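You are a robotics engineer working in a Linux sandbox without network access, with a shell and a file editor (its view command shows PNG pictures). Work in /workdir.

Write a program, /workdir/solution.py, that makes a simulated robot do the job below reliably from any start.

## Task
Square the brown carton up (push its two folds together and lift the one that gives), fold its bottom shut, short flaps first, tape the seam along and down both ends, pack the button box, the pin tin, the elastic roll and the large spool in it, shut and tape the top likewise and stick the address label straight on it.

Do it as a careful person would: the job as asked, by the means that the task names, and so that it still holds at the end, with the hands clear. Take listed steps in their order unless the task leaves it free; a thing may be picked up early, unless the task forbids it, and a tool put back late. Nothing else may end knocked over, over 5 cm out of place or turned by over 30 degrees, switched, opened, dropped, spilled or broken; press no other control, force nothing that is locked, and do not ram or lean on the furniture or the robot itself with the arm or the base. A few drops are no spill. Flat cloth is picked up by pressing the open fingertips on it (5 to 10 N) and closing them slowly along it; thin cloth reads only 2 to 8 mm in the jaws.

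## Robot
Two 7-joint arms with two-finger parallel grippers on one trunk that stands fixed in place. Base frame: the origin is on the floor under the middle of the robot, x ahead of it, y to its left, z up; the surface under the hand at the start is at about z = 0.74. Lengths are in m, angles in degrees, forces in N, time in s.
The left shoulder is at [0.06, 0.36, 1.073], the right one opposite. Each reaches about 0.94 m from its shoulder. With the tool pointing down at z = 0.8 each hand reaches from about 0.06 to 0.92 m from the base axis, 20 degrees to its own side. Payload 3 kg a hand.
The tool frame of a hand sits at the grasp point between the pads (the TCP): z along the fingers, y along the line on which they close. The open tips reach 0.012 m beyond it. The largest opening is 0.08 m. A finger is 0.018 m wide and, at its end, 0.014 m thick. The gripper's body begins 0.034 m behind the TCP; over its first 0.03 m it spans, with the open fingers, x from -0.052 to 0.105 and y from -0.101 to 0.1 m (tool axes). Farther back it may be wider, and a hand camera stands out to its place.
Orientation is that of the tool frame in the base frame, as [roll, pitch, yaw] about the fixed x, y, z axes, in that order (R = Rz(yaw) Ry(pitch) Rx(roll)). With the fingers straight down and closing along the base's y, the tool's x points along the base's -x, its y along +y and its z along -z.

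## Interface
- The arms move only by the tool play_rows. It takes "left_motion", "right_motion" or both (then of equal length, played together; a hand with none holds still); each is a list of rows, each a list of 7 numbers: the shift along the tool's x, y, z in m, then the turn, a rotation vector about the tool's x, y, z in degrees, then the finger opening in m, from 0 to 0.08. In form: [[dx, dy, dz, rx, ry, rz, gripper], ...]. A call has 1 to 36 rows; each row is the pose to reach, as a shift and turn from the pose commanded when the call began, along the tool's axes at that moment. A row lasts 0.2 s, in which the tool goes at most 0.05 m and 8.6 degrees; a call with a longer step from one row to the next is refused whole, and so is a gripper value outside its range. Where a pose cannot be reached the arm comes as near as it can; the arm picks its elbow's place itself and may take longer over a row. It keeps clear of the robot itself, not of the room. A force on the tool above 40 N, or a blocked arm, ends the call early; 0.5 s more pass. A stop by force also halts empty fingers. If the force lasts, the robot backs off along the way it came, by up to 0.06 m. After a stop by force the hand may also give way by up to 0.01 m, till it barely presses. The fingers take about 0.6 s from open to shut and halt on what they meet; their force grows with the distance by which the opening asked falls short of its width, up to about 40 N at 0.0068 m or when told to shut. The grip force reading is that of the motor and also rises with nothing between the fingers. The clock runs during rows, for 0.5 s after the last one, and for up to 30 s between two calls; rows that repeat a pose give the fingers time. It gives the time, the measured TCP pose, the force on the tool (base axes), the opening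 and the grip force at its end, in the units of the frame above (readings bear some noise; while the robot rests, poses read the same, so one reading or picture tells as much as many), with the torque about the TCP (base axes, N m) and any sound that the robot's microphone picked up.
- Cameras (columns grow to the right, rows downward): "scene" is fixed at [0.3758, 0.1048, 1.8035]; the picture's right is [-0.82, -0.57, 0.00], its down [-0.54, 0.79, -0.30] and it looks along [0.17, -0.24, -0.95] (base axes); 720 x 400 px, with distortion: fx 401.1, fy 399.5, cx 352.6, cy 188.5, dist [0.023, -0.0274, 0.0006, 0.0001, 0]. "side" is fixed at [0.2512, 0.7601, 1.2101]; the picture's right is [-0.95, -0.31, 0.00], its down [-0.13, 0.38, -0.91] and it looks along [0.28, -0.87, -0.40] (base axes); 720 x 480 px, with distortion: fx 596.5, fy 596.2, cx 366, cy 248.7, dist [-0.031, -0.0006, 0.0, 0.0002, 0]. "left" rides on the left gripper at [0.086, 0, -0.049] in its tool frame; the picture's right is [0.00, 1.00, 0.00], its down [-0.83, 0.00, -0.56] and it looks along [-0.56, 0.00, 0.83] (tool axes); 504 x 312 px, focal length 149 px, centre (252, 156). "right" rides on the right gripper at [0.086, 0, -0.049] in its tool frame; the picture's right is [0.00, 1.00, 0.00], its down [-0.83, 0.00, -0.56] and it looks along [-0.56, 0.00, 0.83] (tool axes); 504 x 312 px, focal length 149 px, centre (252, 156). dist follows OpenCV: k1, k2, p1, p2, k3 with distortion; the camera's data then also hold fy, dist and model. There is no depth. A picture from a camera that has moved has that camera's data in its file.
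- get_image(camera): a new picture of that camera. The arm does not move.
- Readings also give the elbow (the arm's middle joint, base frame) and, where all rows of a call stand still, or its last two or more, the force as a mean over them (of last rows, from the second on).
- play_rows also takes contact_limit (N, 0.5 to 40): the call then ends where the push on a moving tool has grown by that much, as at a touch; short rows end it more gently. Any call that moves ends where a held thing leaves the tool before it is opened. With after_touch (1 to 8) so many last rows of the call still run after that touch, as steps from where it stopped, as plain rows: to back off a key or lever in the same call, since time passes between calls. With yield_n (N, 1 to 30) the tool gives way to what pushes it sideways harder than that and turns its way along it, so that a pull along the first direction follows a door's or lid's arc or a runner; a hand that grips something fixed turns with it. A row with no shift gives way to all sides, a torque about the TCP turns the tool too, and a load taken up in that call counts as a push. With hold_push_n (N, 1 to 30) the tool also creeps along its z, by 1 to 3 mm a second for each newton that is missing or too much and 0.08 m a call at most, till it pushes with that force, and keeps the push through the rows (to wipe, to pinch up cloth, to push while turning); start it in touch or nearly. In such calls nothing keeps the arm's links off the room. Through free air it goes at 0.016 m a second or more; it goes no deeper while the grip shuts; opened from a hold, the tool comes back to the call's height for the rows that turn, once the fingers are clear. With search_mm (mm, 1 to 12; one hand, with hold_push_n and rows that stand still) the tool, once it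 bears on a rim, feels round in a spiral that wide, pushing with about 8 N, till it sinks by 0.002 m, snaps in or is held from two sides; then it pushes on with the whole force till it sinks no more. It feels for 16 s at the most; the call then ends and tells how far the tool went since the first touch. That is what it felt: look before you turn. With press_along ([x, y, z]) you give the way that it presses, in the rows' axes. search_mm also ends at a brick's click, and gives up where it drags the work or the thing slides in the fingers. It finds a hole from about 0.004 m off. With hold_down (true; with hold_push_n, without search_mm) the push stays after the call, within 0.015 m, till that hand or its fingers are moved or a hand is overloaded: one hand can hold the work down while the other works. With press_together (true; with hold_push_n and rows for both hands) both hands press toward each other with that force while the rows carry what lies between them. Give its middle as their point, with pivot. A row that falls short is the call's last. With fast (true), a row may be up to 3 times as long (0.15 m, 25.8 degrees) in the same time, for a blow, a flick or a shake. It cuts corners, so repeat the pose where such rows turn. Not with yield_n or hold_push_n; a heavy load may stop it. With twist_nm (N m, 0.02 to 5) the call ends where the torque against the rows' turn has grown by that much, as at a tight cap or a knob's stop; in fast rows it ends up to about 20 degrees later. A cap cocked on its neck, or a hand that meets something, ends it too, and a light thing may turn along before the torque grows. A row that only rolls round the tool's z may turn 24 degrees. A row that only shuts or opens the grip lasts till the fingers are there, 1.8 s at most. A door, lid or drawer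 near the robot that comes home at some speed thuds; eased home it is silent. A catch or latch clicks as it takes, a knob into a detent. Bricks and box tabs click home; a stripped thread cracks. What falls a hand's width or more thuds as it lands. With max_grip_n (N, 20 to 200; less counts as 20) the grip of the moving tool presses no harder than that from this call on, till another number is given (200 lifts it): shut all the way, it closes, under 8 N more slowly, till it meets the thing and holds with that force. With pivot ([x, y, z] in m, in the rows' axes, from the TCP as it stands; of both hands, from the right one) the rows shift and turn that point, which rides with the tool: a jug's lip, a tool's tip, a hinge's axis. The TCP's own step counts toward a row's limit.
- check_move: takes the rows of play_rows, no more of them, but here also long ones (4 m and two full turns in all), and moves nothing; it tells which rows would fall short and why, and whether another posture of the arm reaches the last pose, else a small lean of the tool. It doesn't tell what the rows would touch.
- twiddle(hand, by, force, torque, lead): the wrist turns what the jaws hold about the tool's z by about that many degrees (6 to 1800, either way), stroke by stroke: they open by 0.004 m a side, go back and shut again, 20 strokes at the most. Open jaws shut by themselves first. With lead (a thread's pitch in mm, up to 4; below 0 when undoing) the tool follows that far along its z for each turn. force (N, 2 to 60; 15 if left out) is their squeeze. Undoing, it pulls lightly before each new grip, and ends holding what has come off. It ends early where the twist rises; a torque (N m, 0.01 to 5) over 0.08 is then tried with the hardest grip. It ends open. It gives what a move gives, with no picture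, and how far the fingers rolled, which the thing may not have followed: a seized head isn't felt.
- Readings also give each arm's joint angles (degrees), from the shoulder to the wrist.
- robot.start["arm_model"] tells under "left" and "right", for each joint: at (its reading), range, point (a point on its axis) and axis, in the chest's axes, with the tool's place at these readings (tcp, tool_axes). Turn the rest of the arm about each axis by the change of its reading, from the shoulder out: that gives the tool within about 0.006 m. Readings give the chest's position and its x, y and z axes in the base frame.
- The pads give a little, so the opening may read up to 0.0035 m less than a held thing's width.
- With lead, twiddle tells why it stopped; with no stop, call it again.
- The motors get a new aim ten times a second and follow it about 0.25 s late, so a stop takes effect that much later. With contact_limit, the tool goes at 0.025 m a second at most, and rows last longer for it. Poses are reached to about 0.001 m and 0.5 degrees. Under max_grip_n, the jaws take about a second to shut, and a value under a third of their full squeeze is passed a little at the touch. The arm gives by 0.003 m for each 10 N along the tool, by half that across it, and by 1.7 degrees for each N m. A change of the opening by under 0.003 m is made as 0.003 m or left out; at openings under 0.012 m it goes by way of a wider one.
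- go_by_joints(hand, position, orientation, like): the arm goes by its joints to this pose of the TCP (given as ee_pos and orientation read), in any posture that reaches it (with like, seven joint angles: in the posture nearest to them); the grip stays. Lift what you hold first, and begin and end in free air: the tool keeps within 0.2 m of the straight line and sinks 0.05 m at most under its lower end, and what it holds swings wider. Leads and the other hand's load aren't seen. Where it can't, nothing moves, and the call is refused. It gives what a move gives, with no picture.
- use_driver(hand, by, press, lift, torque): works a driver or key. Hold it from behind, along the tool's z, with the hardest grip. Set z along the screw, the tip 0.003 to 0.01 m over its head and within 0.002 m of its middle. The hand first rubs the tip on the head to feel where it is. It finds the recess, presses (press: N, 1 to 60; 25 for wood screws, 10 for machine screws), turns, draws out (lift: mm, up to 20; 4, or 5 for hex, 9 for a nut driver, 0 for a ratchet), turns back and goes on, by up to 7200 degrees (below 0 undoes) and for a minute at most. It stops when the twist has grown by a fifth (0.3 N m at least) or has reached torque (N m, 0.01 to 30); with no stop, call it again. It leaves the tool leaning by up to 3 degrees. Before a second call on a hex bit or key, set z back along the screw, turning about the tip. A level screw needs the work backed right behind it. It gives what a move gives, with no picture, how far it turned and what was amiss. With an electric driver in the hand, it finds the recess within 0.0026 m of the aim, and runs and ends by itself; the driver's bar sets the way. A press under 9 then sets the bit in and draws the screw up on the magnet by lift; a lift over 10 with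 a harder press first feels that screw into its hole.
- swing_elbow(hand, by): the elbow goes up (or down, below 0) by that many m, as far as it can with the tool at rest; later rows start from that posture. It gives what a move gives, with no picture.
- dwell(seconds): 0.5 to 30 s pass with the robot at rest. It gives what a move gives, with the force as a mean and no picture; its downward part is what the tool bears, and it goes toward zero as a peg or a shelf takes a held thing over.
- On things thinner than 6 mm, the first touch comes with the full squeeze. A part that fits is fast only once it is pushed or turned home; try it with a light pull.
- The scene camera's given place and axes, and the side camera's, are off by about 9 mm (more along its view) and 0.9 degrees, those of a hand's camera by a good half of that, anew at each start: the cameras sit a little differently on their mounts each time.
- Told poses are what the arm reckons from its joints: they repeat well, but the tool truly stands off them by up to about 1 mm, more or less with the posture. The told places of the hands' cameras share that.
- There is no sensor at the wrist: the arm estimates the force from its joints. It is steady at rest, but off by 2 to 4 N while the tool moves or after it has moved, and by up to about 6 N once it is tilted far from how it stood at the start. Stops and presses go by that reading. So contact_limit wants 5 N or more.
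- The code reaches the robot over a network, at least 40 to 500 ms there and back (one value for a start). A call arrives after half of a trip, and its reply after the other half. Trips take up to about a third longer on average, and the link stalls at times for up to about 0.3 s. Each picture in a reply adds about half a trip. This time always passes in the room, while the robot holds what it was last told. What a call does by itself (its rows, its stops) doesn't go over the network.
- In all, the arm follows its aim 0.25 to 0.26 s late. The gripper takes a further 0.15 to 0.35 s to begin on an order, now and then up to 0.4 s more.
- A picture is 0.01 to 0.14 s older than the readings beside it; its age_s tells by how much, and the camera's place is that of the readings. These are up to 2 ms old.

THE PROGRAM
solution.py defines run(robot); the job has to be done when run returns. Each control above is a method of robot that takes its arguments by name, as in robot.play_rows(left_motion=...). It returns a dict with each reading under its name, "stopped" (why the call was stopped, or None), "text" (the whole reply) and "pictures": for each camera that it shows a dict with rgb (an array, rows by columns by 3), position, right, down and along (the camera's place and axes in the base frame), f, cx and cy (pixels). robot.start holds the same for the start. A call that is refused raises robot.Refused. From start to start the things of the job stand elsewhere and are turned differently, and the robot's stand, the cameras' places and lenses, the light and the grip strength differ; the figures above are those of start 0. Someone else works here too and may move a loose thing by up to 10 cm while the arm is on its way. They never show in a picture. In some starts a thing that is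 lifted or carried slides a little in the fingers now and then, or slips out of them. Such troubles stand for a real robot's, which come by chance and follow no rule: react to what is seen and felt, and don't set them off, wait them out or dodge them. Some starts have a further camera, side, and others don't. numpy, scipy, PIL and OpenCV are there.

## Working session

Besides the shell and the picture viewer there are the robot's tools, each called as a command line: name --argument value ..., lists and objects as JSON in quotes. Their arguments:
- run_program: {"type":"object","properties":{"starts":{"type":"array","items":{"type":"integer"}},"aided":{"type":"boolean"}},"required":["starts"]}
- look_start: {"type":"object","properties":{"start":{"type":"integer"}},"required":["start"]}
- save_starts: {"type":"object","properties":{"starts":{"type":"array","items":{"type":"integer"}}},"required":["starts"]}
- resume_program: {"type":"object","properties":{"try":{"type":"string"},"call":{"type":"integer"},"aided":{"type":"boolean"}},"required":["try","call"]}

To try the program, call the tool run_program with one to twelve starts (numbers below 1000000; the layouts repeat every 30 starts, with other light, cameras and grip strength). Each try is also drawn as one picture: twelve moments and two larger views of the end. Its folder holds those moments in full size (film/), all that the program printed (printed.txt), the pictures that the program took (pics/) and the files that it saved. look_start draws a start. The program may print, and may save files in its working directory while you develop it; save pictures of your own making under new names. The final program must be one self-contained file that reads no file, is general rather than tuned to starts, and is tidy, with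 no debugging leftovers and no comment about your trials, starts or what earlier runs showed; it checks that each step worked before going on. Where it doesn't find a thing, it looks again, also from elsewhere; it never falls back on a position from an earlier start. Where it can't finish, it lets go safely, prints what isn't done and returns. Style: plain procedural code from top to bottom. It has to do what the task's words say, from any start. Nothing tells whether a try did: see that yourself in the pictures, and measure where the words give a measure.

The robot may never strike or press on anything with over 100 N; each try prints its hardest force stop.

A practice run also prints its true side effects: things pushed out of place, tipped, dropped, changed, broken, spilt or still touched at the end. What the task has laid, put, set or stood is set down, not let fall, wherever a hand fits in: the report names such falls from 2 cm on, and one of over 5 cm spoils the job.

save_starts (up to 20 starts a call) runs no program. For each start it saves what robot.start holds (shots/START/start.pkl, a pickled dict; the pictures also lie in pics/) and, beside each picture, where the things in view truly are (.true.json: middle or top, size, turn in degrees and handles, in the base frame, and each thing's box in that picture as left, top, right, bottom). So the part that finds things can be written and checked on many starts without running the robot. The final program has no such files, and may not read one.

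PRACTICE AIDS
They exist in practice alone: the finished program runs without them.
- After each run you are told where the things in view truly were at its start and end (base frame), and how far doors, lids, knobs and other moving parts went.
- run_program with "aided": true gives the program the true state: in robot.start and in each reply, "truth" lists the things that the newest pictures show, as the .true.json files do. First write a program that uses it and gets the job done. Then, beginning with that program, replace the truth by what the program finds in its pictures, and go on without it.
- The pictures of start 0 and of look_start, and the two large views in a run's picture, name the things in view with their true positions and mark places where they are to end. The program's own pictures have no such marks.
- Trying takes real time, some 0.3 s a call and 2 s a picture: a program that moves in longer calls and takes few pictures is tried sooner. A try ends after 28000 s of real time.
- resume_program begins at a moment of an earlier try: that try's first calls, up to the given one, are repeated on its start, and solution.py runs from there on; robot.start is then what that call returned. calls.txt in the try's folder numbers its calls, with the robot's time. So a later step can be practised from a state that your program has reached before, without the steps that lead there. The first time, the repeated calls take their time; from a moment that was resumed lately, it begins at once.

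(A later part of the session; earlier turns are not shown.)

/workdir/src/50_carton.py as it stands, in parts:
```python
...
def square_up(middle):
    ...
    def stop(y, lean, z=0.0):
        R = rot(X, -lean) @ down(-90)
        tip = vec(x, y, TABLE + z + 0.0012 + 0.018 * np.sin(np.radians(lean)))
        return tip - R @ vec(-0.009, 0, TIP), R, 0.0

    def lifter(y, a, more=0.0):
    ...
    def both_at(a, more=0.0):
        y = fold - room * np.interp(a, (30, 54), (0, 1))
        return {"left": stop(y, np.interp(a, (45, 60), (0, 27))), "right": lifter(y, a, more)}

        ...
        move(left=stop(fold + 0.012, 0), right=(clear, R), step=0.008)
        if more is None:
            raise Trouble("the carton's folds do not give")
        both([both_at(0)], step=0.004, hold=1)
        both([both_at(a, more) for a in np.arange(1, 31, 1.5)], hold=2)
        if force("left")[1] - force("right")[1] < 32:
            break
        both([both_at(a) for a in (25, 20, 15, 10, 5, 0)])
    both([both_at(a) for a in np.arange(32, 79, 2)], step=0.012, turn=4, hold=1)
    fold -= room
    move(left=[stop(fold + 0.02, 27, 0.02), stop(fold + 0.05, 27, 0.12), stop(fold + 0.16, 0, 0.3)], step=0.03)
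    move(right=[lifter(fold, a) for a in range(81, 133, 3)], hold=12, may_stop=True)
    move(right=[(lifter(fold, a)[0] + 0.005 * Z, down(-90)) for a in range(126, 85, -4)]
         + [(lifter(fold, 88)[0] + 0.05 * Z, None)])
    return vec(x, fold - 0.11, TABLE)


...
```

resume_program --try "050_start0" --call 11 --aided true

```text
start 0: the program crashed; ended at 29 s after 5 calls; force stops 1, the hardest at 40 N; side effects: np carton right is still touched; np carton left is still touched; picture: runs/052_start0/film.png
truly, at the start (base frame, m): brown carton middle [0.58, -0.15, 0.742], turned -90.0 degrees; button box middle [0.453, 0.183, 0.76], turned -11.0 degrees; brown carton inside top [0.535, -0.15, 0.813], turned -90.0 degrees; pin tin middle [0.554, 0.158, 0.758], turned -19.0 degrees; elastic roll middle [0.474, 0.268, 0.76], turned -14.0 degrees; large spool middle [0.575, 0.244, 0.776], turned -14.0 degrees; address label middle [0.719, 0.07, 0.815], turned -90.0 degrees; notions board middle [0.514, 0.213, 0.744], turned -14.0 degrees; grey cardigan middle [0.745, 0.309, 0.768], its own corners (two of the hem, then the upper outer ends) [[0.753, 0.383, 0.743], [0.815, 0.23, 0.743], [0.744, 0.255, 0.745], [0.688, 0.311, 0.742]], the middle of its top edge [0.802, 0.337, 0.742], 16% lying open; brown carton back top flap middle [0.666, -0.29, 0.751], turned to 0.0 degrees (shut 90.0, open 0.0); brown carton back wall middle [0.58, -0.29, 0.751], turned to 178.0 degrees (shut 90.0, open 0.0); brown carton back bottom flap middle [0.494, -0.29, 0.751], turned to 0.0 degrees (shut 90.0, open 0.0); label feeder middle [0.745, 0.07, 0.777], turned -90.0 degrees; brown carton front top flap middle [0.666, -0.15, 0.742], turned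 to 0.0 degrees (shut 90.0, open 0.0); brown carton left top flap middle [0.662, -0.12, 0.748], turned to 0.0 degrees (shut 90.0, open 0.0); brown carton left wall middle [0.58, -0.12, 0.748], turned to 2.0 degrees (shut 90.0, open 0.0)
truly, at the end (base frame, m): brown carton middle [0.504, -0.183, 0.744], turned -90.0 degrees; button box middle [0.453, 0.183, 0.76], turned -11.0 degrees; brown carton inside top [0.46, -0.181, 0.816], turned -90.0 degrees; pin tin middle [0.554, 0.158, 0.758], turned -19.0 degrees; elastic roll middle [0.474, 0.268, 0.76], turned -14.0 degrees; large spool middle [0.575, 0.244, 0.776], turned -14.0 degrees; address label middle [0.719, 0.07, 0.815], turned -90.0 degrees; brown carton left wall middle [0.504, -0.142, 0.781], turned to 29.4 degrees (shut 90.0, open 0.0); brown carton left top flap middle [0.587, -0.142, 0.781], turned to 0.0 degrees (shut 90.0, open 0.0); brown carton back wall middle [0.504, -0.303, 0.82], turned to 150.6 degrees (shut 90.0, open 0.0); brown carton left bottom flap middle [0.422, -0.142, 0.781], turned to 0.0 degrees (shut 90.0, open 0.0); brown carton front top flap middle [0.59, -0.183, 0.744], turned to 0.0 degrees (shut 90.0, open 0.0); brown carton back bottom flap middle [0.418, -0.303, 0.82], turned to 0.0 degrees (shut 90.0, open 0.0); brown carton back top flap middle [0.591, -0.303, 0.82], turned to 0.0 degrees (shut 90.0, open 0.0); brown carton front bottom flap middle [0.418, -0.183, 0.744], turned to 0.1 degrees (shut 90.0, open 0.0); red tape gun middle [0.61, -0.52, 0.769], turned 10.0 degrees
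truly, parts that move: brown carton back top flap turns from 90 (shut) to 0 (open) degrees: 0 at the start, 0 to 0 on the way, 0 at the end; brown carton back wall turns from 90 (shut) to 0 (open) degrees: 178 at the start, 150.6 to 178 on the way, 150.6 at the end; brown carton back bottom flap turns from 90 (shut) to 0 (open) degrees: 0 at the start, 0 to 0 on the way, 0 at the end; brown carton front top flap turns from 90 (shut) to 0 (open) degrees: 0 at the start, 0 to 0 on the way, 0 at the end; brown carton left top flap turns from 90 (shut) to 0 (open) degrees: 0 at the start, 0 to 0 on the way, 0 at the end; brown carton left wall turns from 90 (shut) to 0 (open) degrees: 2 at the start, 2 to 29.4 on the way, 29.4 at the end; brown carton front bottom flap turns from 90 (shut) to 0 (open) degrees: 0.1 at the start, 0.1 to 0.1 on the way, 0.1 at the end; brown carton left bottom flap turns from 90 (shut) to 0 (open) degrees: 0 at the start, 0 to 0 on the way, 0 at the end
Traceback (most recent call last):
  File "solution.py", line 5, in run
    c=square_up(aid.flat(m,spy)[0]);print(c);dev.show(spy);dev.checkpoint(spy,'squared')
  File "main", line 262, in square_up
  File "main", line 173, in both
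  File "main", line 156, in move
m.Trouble: stopped in row 4 (left hand): the force on the tool passed its limit at 40 N (the readings are from after the stop); the commanded pose is now the measured one
```

```bash
cd /workdir; cat runs/052_start0/log.txt | sed 's/\[ /[/g' | cut -c1-250
```

```text
#12 t=19 square_up:251 L[0.504 -0.042 0.783] F[1 0 1] w0.0 j[29 36 13 115 -14 31 -38] e1.28 R[0.504 -0.426 0.785] F[0 -2 1] w0.0 j[10 21 -17 146 -9 14 94] e1.34  C[0.504,-0.164,0.742] -90/0 Wb=178 Wl=2
#13 t=20 square_up:254 L[0.504 -0.042 0.754] F[0 0 2] w0.0 j[30 40 12 113 -16 28 -37] e1.26 R[0.503 -0.426 0.755] F[0 1 0] w0.0 j[9 26 -15 145 -8 10 93] e1.32  C[0.504,-0.164,0.742] -90/0 Wb=178 Wl=2
#14 t=22 square_up:257 L[0.505 -0.049 0.753] F[1 12 2] w0.0 j[30 41 11 112 -16 30 -36] e1.26 R[0.503 -0.406 0.755] F[0 -14 1] w0.0 j[12 26 -16 145 -8 10 96] e1.32  C[0.505,-0.157,0.742] -90/0 Wb=178 Wl=2
#15 t=28 square_up:258 L[0.505 -0.05 0.752] F[0 11 3] w0.0 j[31 41 11 112 -16 29 -36] e1.26 R[0.504 -0.394 0.816] F[0 -7 2] w0.0 j[3 14 -6 147 4 19 83] e1.36  C[0.505,-0.16,0.742] -90/0 Wb=152 Wl=28
#16 t=29 square_up:262 L[0.506 -0.073 0.752] F[-1 5 4] w9.9 j[32 43 12 108 -16 31 -35] e1.25 R[0.504 -0.414 0.826] F[1 -5 1] w0.0 j[1 12 -7 147 4 20 80] e1.36 !! stopped in row 4 (left hand): the force on the tool passed its limit at 40 N (the readin
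```

```bash
cd /workdir; ls runs/052_start0/film; tail -3 runs/052_start0/calls.txt; tail -1 runs/052_start0/log.txt
```

```text
00_14s.png
01_14s.png
02_19s.png
03_19s.png
04_19s.png
05_19s.png
06_28s.png
07_28s.png
08_28s.png
09_28s.png
10_29s.png
11_29s.png
14 22.5 s play_rows
15 27.5 s play_rows
16 28.9 s play_rows
#16 t=29 square_up:262 L[ 0.506 -0.073 0.752] F[-1 5 4] w9.9 j[ 32 43 12 108 -16 31 -35] e1.25 R[ 0.504 -0.414 0.826] F[ 1 -5 1] w0.0 j[ 1 12 -7 147 4 20 80] e1.36 !! stopped in row 4 (left hand): the force on the tool passed its limit at 40 N (the readings are from after the stop); the commanded pose is now the measured one C[0.504,-0.183,0.744] -90/1 Wb=151 Wl=29
```

View /workdir/runs/052_start0/film.png

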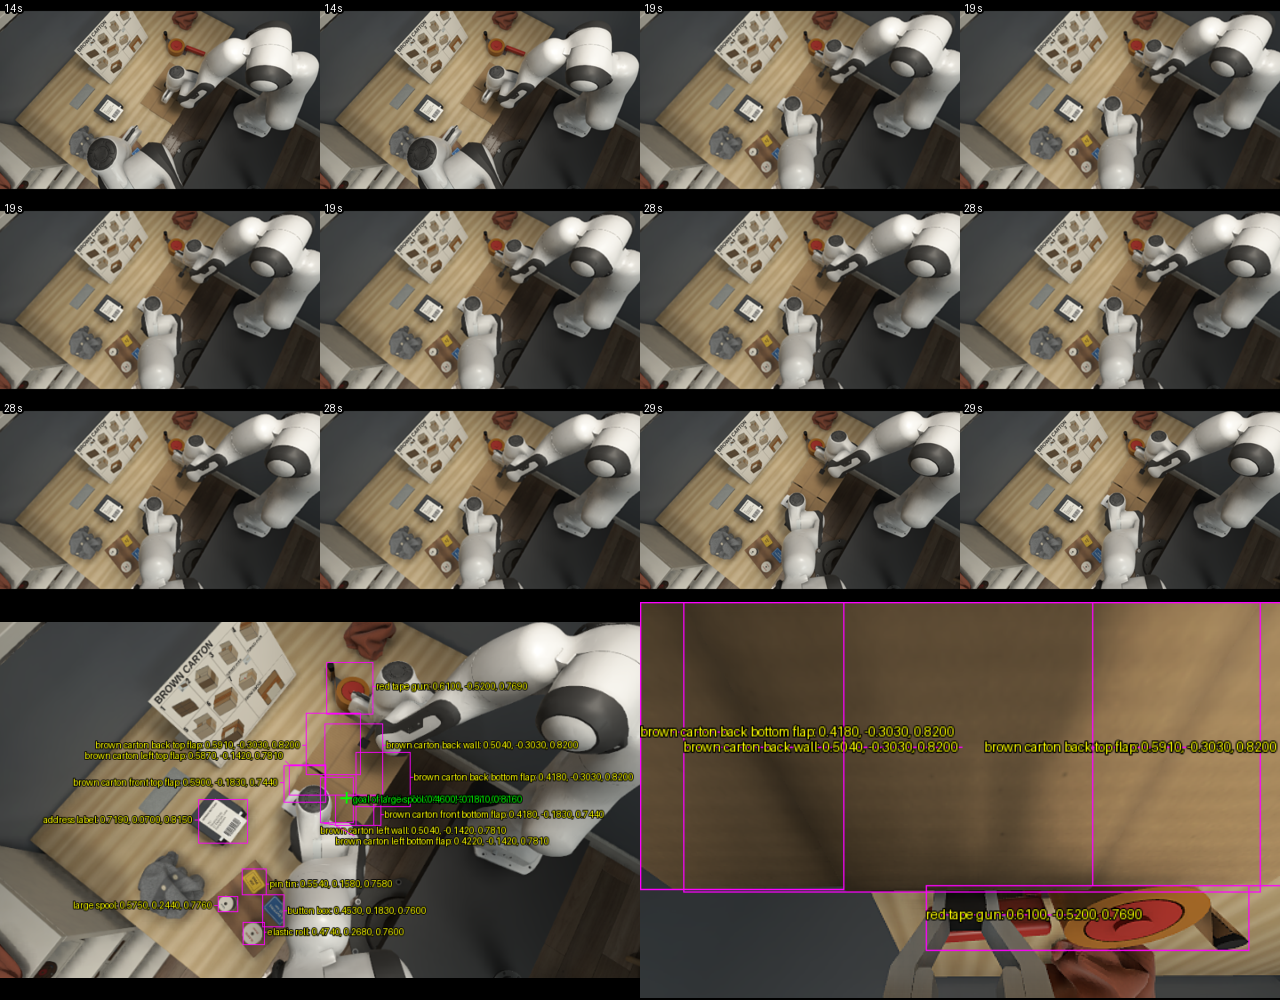

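```bash
cd /workdir; python3 - <<'E'
s=open('src/50_carton.py').read()
s=s.replace('''        y = fold - room * np.interp(a, (30, 54), (0, 1))
        return {"left": stop(y, np.interp(a, (45, 60), (0, 27))), "right": lifter(y, a, more)}''','''        y = fold - room * np.interp(a, (36, 52), (0, 1))
        return {"left": stop(y, np.interp(a, (50, 64), (0, 27)), np.interp(a, (24, 34), (0, 0.003))),
                "right": lifter(y, a, more)}''')
s=s.replace("np.arange(32, 79, 2)], step=0.012, turn=4","np.arange(32, 79, 2)], step=0.009, turn=4")
open('src/50_carton.py','w').write(s)
E
```

```text
(no output)
```

resume_program --try "050_start0" --call 11 --aided true

```text
start 0: the program crashed; ended at 51 s after 10 calls; force stops 0; side effects: none; picture: runs/053_start0/film.png
truly, at the start (base frame, m): brown carton middle [0.58, -0.15, 0.742], turned -90.0 degrees; button box middle [0.453, 0.183, 0.76], turned -11.0 degrees; brown carton inside top [0.535, -0.15, 0.813], turned -90.0 degrees; pin tin middle [0.554, 0.158, 0.758], turned -19.0 degrees; elastic roll middle [0.474, 0.268, 0.76], turned -14.0 degrees; large spool middle [0.575, 0.244, 0.776], turned -14.0 degrees; address label middle [0.719, 0.07, 0.815], turned -90.0 degrees; notions board middle [0.514, 0.213, 0.744], turned -14.0 degrees; grey cardigan middle [0.745, 0.309, 0.768], its own corners (two of the hem, then the upper outer ends) [[0.753, 0.383, 0.743], [0.815, 0.23, 0.743], [0.744, 0.255, 0.745], [0.688, 0.311, 0.742]], the middle of its top edge [0.802, 0.337, 0.742], 16% lying open; brown carton back top flap middle [0.666, -0.29, 0.751], turned to 0.0 degrees (shut 90.0, open 0.0); brown carton back wall middle [0.58, -0.29, 0.751], turned to 178.0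 degrees (shut 90.0, open 0.0); brown carton back bottom flap middle [0.494, -0.29, 0.751], turned to 0.0 degrees (shut 90.0, open 0.0); label feeder middle [0.745, 0.07, 0.777], turned -90.0 degrees; brown carton front top flap middle [0.666, -0.15, 0.742], turned to 0.0 degrees (shut 90.0, open 0.0); brown carton left top flap middle [0.662, -0.12, 0.748], turned to 0.0 degrees (shut 90.0, open 0.0); brown carton left wall middle [0.58, -0.12, 0.748], turned to 2.0 degrees (shut 90.0, open 0.0)
truly, at the end (base frame, m): brown carton middle [0.504, -0.215, 0.742], turned -90.0 degrees; button box middle [0.453, 0.183, 0.76], turned -11.0 degrees; brown carton inside top [0.46, -0.215, 0.813], turned -90.0 degrees; pin tin middle [0.554, 0.158, 0.758], turned -19.0 degrees; elastic roll middle [0.474, 0.268, 0.76], turned -14.0 degrees; large spool middle [0.575, 0.244, 0.776], turned -14.0 degrees; address label middle [0.719, 0.07, 0.815], turned -90.0 degrees; brown carton back bottom flap middle [0.418, -0.337, 0.814], turned to 0.0 degrees (shut 90.0, open 0.0); brown carton back wall middle [0.505, -0.337, 0.814], turned to 150.6 degrees (shut 90.0, open 0.0); brown carton right bottom flap middle [0.423, -0.377, 0.776], turned to -0.0 degrees (shut 90.0, open 0.0); brown carton left bottom flap middle [0.422, -0.175, 0.78], turned to 0.0 degrees (shut 90.0, open 0.0); brown carton back top flap middle [0.591, -0.336, 0.814], turned to 0.0 degrees (shut 90.0, open 0.0); brown carton left wall middle [0.504, -0.175, 0.78], turned to 29.4 degrees (shut 90.0, open 0.0); brown carton front bottom flap middle [0.418, -0.215, 0.742], turned to 0.1 degrees (shut 90.0, open 0.0); brown carton left top flap middle [0.587, -0.174, 0.78], turned to 0.0 degrees (shut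 90.0, open 0.0); brown carton front top flap middle [0.591, -0.214, 0.742], turned to 0.0 degrees (shut 90.0, open 0.0)
truly, parts that move: brown carton back top flap turns from 90 (shut) to 0 (open) degrees: 0 at the start, 0 to 0 on the way, 0 at the end; brown carton back wall turns from 90 (shut) to 0 (open) degrees: 178 at the start, 99.7 to 178 on the way, 150.6 at the end; brown carton back bottom flap turns from 90 (shut) to 0 (open) degrees: 0 at the start, 0 to 0 on the way, 0 at the end; brown carton front top flap turns from 90 (shut) to 0 (open) degrees: 0 at the start, 0 to 0 on the way, 0 at the end; brown carton left top flap turns from 90 (shut) to 0 (open) degrees: 0 at the start, 0 to 0 on the way, 0 at the end; brown carton left wall turns from 90 (shut) to 0 (open) degrees: 2 at the start, 2 to 80.4 on the way, 29.4 at the end; brown carton front bottom flap turns from 90 (shut) to 0 (open) degrees: 0.1 at the start, 0.1 to 0.1 on the way, 0.1 at the end; brown carton left bottom flap turns from 90 (shut) to 0 (open) degrees: 0 at the start, 0 to 0 on the way, 0 at the end
[ 0.504 -0.293  0.74 ]
 C[0.504,-0.215,0.742] -90/0 Wb=151 Wl=29
=== checkpoint squared at call 19 t=47.7
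Traceback (most recent call last):
  File "solution.py", line 8, in run
    tip_over(c,yaw,0.1037,(-0.02,0.042),-25,(0.0735,0.155,0.1205),S['spot'],0);dev.show(spy);dev.checkpoint(spy,'flip1')
    ~~~~~~~~^^^^^^^^^^^^^^^^^^^^^^^^^^^^^^^^^^^^^^^^^^^^^^^^^^^^^^^^^^^^^^^^^^
  File "main", line 297, in tip_over
TypeError: can't multiply sequence by non-int of type 'numpy.bool'
```

```bash
cd /workdir; cat runs/053_start0/log.txt | sed 's/\[ /[/g' | cut -c1-250
```

```text
#12 t=19 square_up:252 L[0.504 -0.042 0.783] F[1 0 1] w0.0 j[29 36 13 115 -14 31 -38] e1.28 R[0.504 -0.426 0.785] F[0 -2 1] w0.0 j[10 21 -17 146 -9 14 94] e1.34  C[0.504,-0.164,0.742] -90/0 Wb=178 Wl=2
#13 t=20 square_up:255 L[0.504 -0.042 0.754] F[0 0 2] w0.0 j[30 40 12 113 -16 28 -37] e1.26 R[0.503 -0.426 0.755] F[0 1 0] w0.0 j[9 26 -15 145 -8 10 93] e1.32  C[0.504,-0.164,0.742] -90/0 Wb=178 Wl=2
#14 t=22 square_up:258 L[0.505 -0.049 0.753] F[1 12 2] w0.0 j[30 41 11 112 -16 30 -36] e1.26 R[0.503 -0.406 0.755] F[0 -14 1] w0.0 j[12 26 -16 145 -8 10 96] e1.32  C[0.505,-0.157,0.742] -90/0 Wb=178 Wl=2
#15 t=28 square_up:259 L[0.505 -0.05 0.753] F[0 10 0] w0.0 j[31 41 11 112 -16 29 -36] e1.26 R[0.504 -0.394 0.816] F[0 -7 2] w0.0 j[3 14 -6 147 4 19 83] e1.36  C[0.506,-0.16,0.742] -90/0 Wb=152 Wl=28
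#16 t=35 square_up:263 L[0.505 -0.169 0.759] F[0 4 2] w0.0 j[19 54 30 105 -9 9 -47] e1.20 R[0.504 -0.419 0.887] F[0 -3 1] w0.0 j[1 3 -9 147 1 30 82] e1.39  C[0.505,-0.285,0.743] -90/1 Wb=100 Wl=80
#17 t=38 square_up:265 L[0.504 -0.014 1.054] F[-1 0 0] w0.0 j[2 8 39 113 -6 60 -46] e1.38  C[0.504,-0.215,0.742] -90/0 Wb=151 Wl=29
#18 t=44 square_up:266 R[0.504 -0.298 0.857] F[2 0 1] w0.0 j[10 7 -1 147 0 25 98] e1.38  C[0.504,-0.215,0.742] -90/0 Wb=151 Wl=29
#19 t=48 square_up:267 R[0.504 -0.394 0.939] F[1 0 -2] w0.0 j[3 -5 -7 147 -1 39 86] e1.40  C[0.504,-0.215,0.742] -90/0 Wb=151 Wl=29
#20 t=51 run:6 R[0.404 -0.293 1.05 ] F[1 -1 1] w79.9 j[20 -35 -8 155 -6 60 15] e1.38  C[0.504,-0.215,0.742] -90/0 Wb=151 Wl=29
```

```bash
cd /workdir && ls && ls src w && cat src/10_base.py
```

```text
pics
runs
shots
solution.py
src
start0
w
src:
10_base.py
50_carton.py

w:
__pycache__
a.png
aid.py
dev.py
head.py
ik.py
layouts.py
lib.py
mont.py
scene0.png
scene1.png
states
"""Set up a flat carton, tape its bottom, pack four notions in it, tape its top and label it."""
import cv2
import numpy as np
from scipy.optimize import least_squares
from scipy.spatial.transform import Rotation

X, Y, Z = np.eye(3)
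HANDS = ("left", "right")
SIDE = {"left": 1, "right": -1}

TABLE = 0.74
TIP = 0.012                      # the fingertips reach this far beyond the TCP
HALF_LONG, HALF_SHORT = 0.102, 0.072   # from the carton's middle to the mid-planes of its walls
WALL, FLAP, CARD = 0.101, 0.07, 0.0035

# The robot, its last reply, the poses and openings last commanded, and what has been found so far.
S = {}


class Trouble(Exception):
    """A step did not work."""


# ---------------------------------------------------------------- geometry

def vec(*values):
    return np.array(values, float)


def unit(v):
    return np.asarray(v, float) / np.linalg.norm(v)


def rot(axis, degrees):
    return Rotation.from_rotvec(unit(axis) * np.radians(degrees)).as_matrix()


def heading(yaw):
    return vec(np.cos(np.radians(yaw)), np.sin(np.radians(yaw)), 0)


def wrap(angle, period=360):
    return (angle + period / 2) % period - period / 2


def at(p, z):
    return vec(p[0], p[1], z)


def frame(z, x):
    z = unit(z)
    x = unit(x - z * (x @ z))
    return np.c_[x, np.cross(z, x), z]


def aim(yaw, slope):
    """The tool pointing towards yaw, slope degrees below the horizon, its camera on top."""
    return rot(Z, yaw) @ rot(Y, slope) @ frame(X, Z)


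def down(yaw=0):
    """The tool pointing straight down, its camera looking towards yaw."""
    return rot(Z, yaw) @ frame(-Z, -X)


def angle_between(A, B):
    return np.degrees(Rotation.from_matrix(A.T @ B).magnitude())


def blend(a, b, share):
    turn = Rotation.from_matrix(a[1].T @ b[1]).as_rotvec()
    return a[0] + (b[0] - a[0]) * share, a[1] @ Rotation.from_rotvec(turn * share).as_matrix()


def fingertips(R, opening):
    """The outer corners of the two fingertips, from the TCP."""
    return np.array([[x, y * (opening / 2 + 0.014), TIP] for x in (0.009, -0.009) for y in (1, -1)]) @ R.T


def lowest_point(R, opening):
    corners = fingertips(R, opening)
    return corners[corners[:, 2] < corners[:, 2].min() + 1e-4].mean(0)


# ---------------------------------------------------------------- moving

def measured(hand):
    reply = S["reply"]
    return (np.array(reply[hand + "_ee_pos"]),
            Rotation.from_euler("xyz", reply[hand + "_orientation"], degrees=True).as_matrix())


def force(hand):
    return np.array(S["reply"][hand + "_force"])


def width(hand):
    return S["reply"][hand + "_width"]


def place_of(hand):
    return S["pose"][hand][0]


def turn_of(hand):
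    return S["pose"][hand][1]


def take_reply(reply):
    S["reply"] = reply
    S["heard"] += " ".join(line for line in reply["text"].split("\n") if line.startswith("heard"))


def plan_rows(paths, step, turn):
    """Cuts the hands' lists of waypoints (position, orientation[, opening]) into rows of equal number."""
    now = {hand: S["pose"][hand] for hand in paths}
    opening = dict(S["opening"])
    rows = {hand: [] for hand in paths}
    for i in range(max(len(path) for path in paths.values())):
        goal, count = {}, 1
        for hand, path in paths.items():
            p, R, *grip = path[min(i, len(path) - 1)]
            goal[hand] = (now[hand][0] if p is None else p, now[hand][1] if R is None else R)
            opening[hand] = grip[0] if grip else opening[hand]
            count = max(count, np.linalg.norm(goal[hand][0] - now[hand][0]) / step,
                        angle_between(goal[hand][1], now[hand][1]) / turn)
        count = int(np.ceil(count - 1e-6))
        for hand in paths:
            rows[hand] += [blend(now[hand], goal[hand], k / count) + (opening[hand],) for k in range(1, count + 1)]
        now = goal
    return rows


def move(left=None, right=None, step=0.045, turn=8.0, hold=0, may_stop=False, **options):
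    """Takes the hands through their waypoints together. Tells whether it was stopped, where it may be."""
    paths = {hand: path if isinstance(path, list) else [path]
             for hand, path in zip(HANDS, (left, right)) if path is not None}
    rows = {hand: r + r[-1:] * hold for hand, r in plan_rows(paths, step, turn).items()}
    total, first = len(next(iter(rows.values()))), 0
    while first < total:
        end = first + 1
        while end < min(total, first + 36) and all(angle_between(turn_of(h), rows[h][end][1]) < 170 for h in rows):
            end += 1
        motions = {}
        for hand in rows:
            p0, R0 = S["pose"][hand]
            motions[hand + "_motion"] = [
                np.r_[R0.T @ (p - p0), np.degrees(Rotation.from_matrix(R0.T @ R).as_rotvec()), grip].tolist()
                for p, R, grip in rows[hand][first:end]]
        take_reply(S["robot"].play_rows(**motions, **options))
        stopped = S["reply"]["stopped"]
        for hand in rows:
            p, R, S["opening"][hand] = rows[hand][end - 1]
            S["pose"][hand] = measured(hand) if stopped else (p, R)
        if stopped and not may_stop:
            raise Trouble(stopped)
        if stopped:
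            return True
        first = end
    return False


def go(hand, p=None, R=None, opening=None, **options):
    return move(**{hand: (p, R) if opening is None else (p, R, opening)}, **options)


def shift(hand, by, **options):
    return go(hand, place_of(hand) + by, **options)


def both(poses, **options):
    """Moves through a list of {hand: waypoint}."""
    return move(**{hand: [pose[hand] for pose in poses] for hand in HANDS}, **options)


def touch(hand, by, limit=6, step=0.003):
    """Moves until something is felt."""
    if not shift(hand, by, step=step, contact_limit=limit, may_stop=True):
        raise Trouble(f"the {hand} hand felt nothing where it should have")


def wait(seconds):
    take_reply(S["robot"].dwell(seconds=seconds))


def begin(robot):
    S.update(robot=robot, reply=robot.start, heard="")
    S["pose"] = {hand: measured(hand) for hand in HANDS}
    S["opening"] = {hand: 0.08 for hand in HANDS}
```

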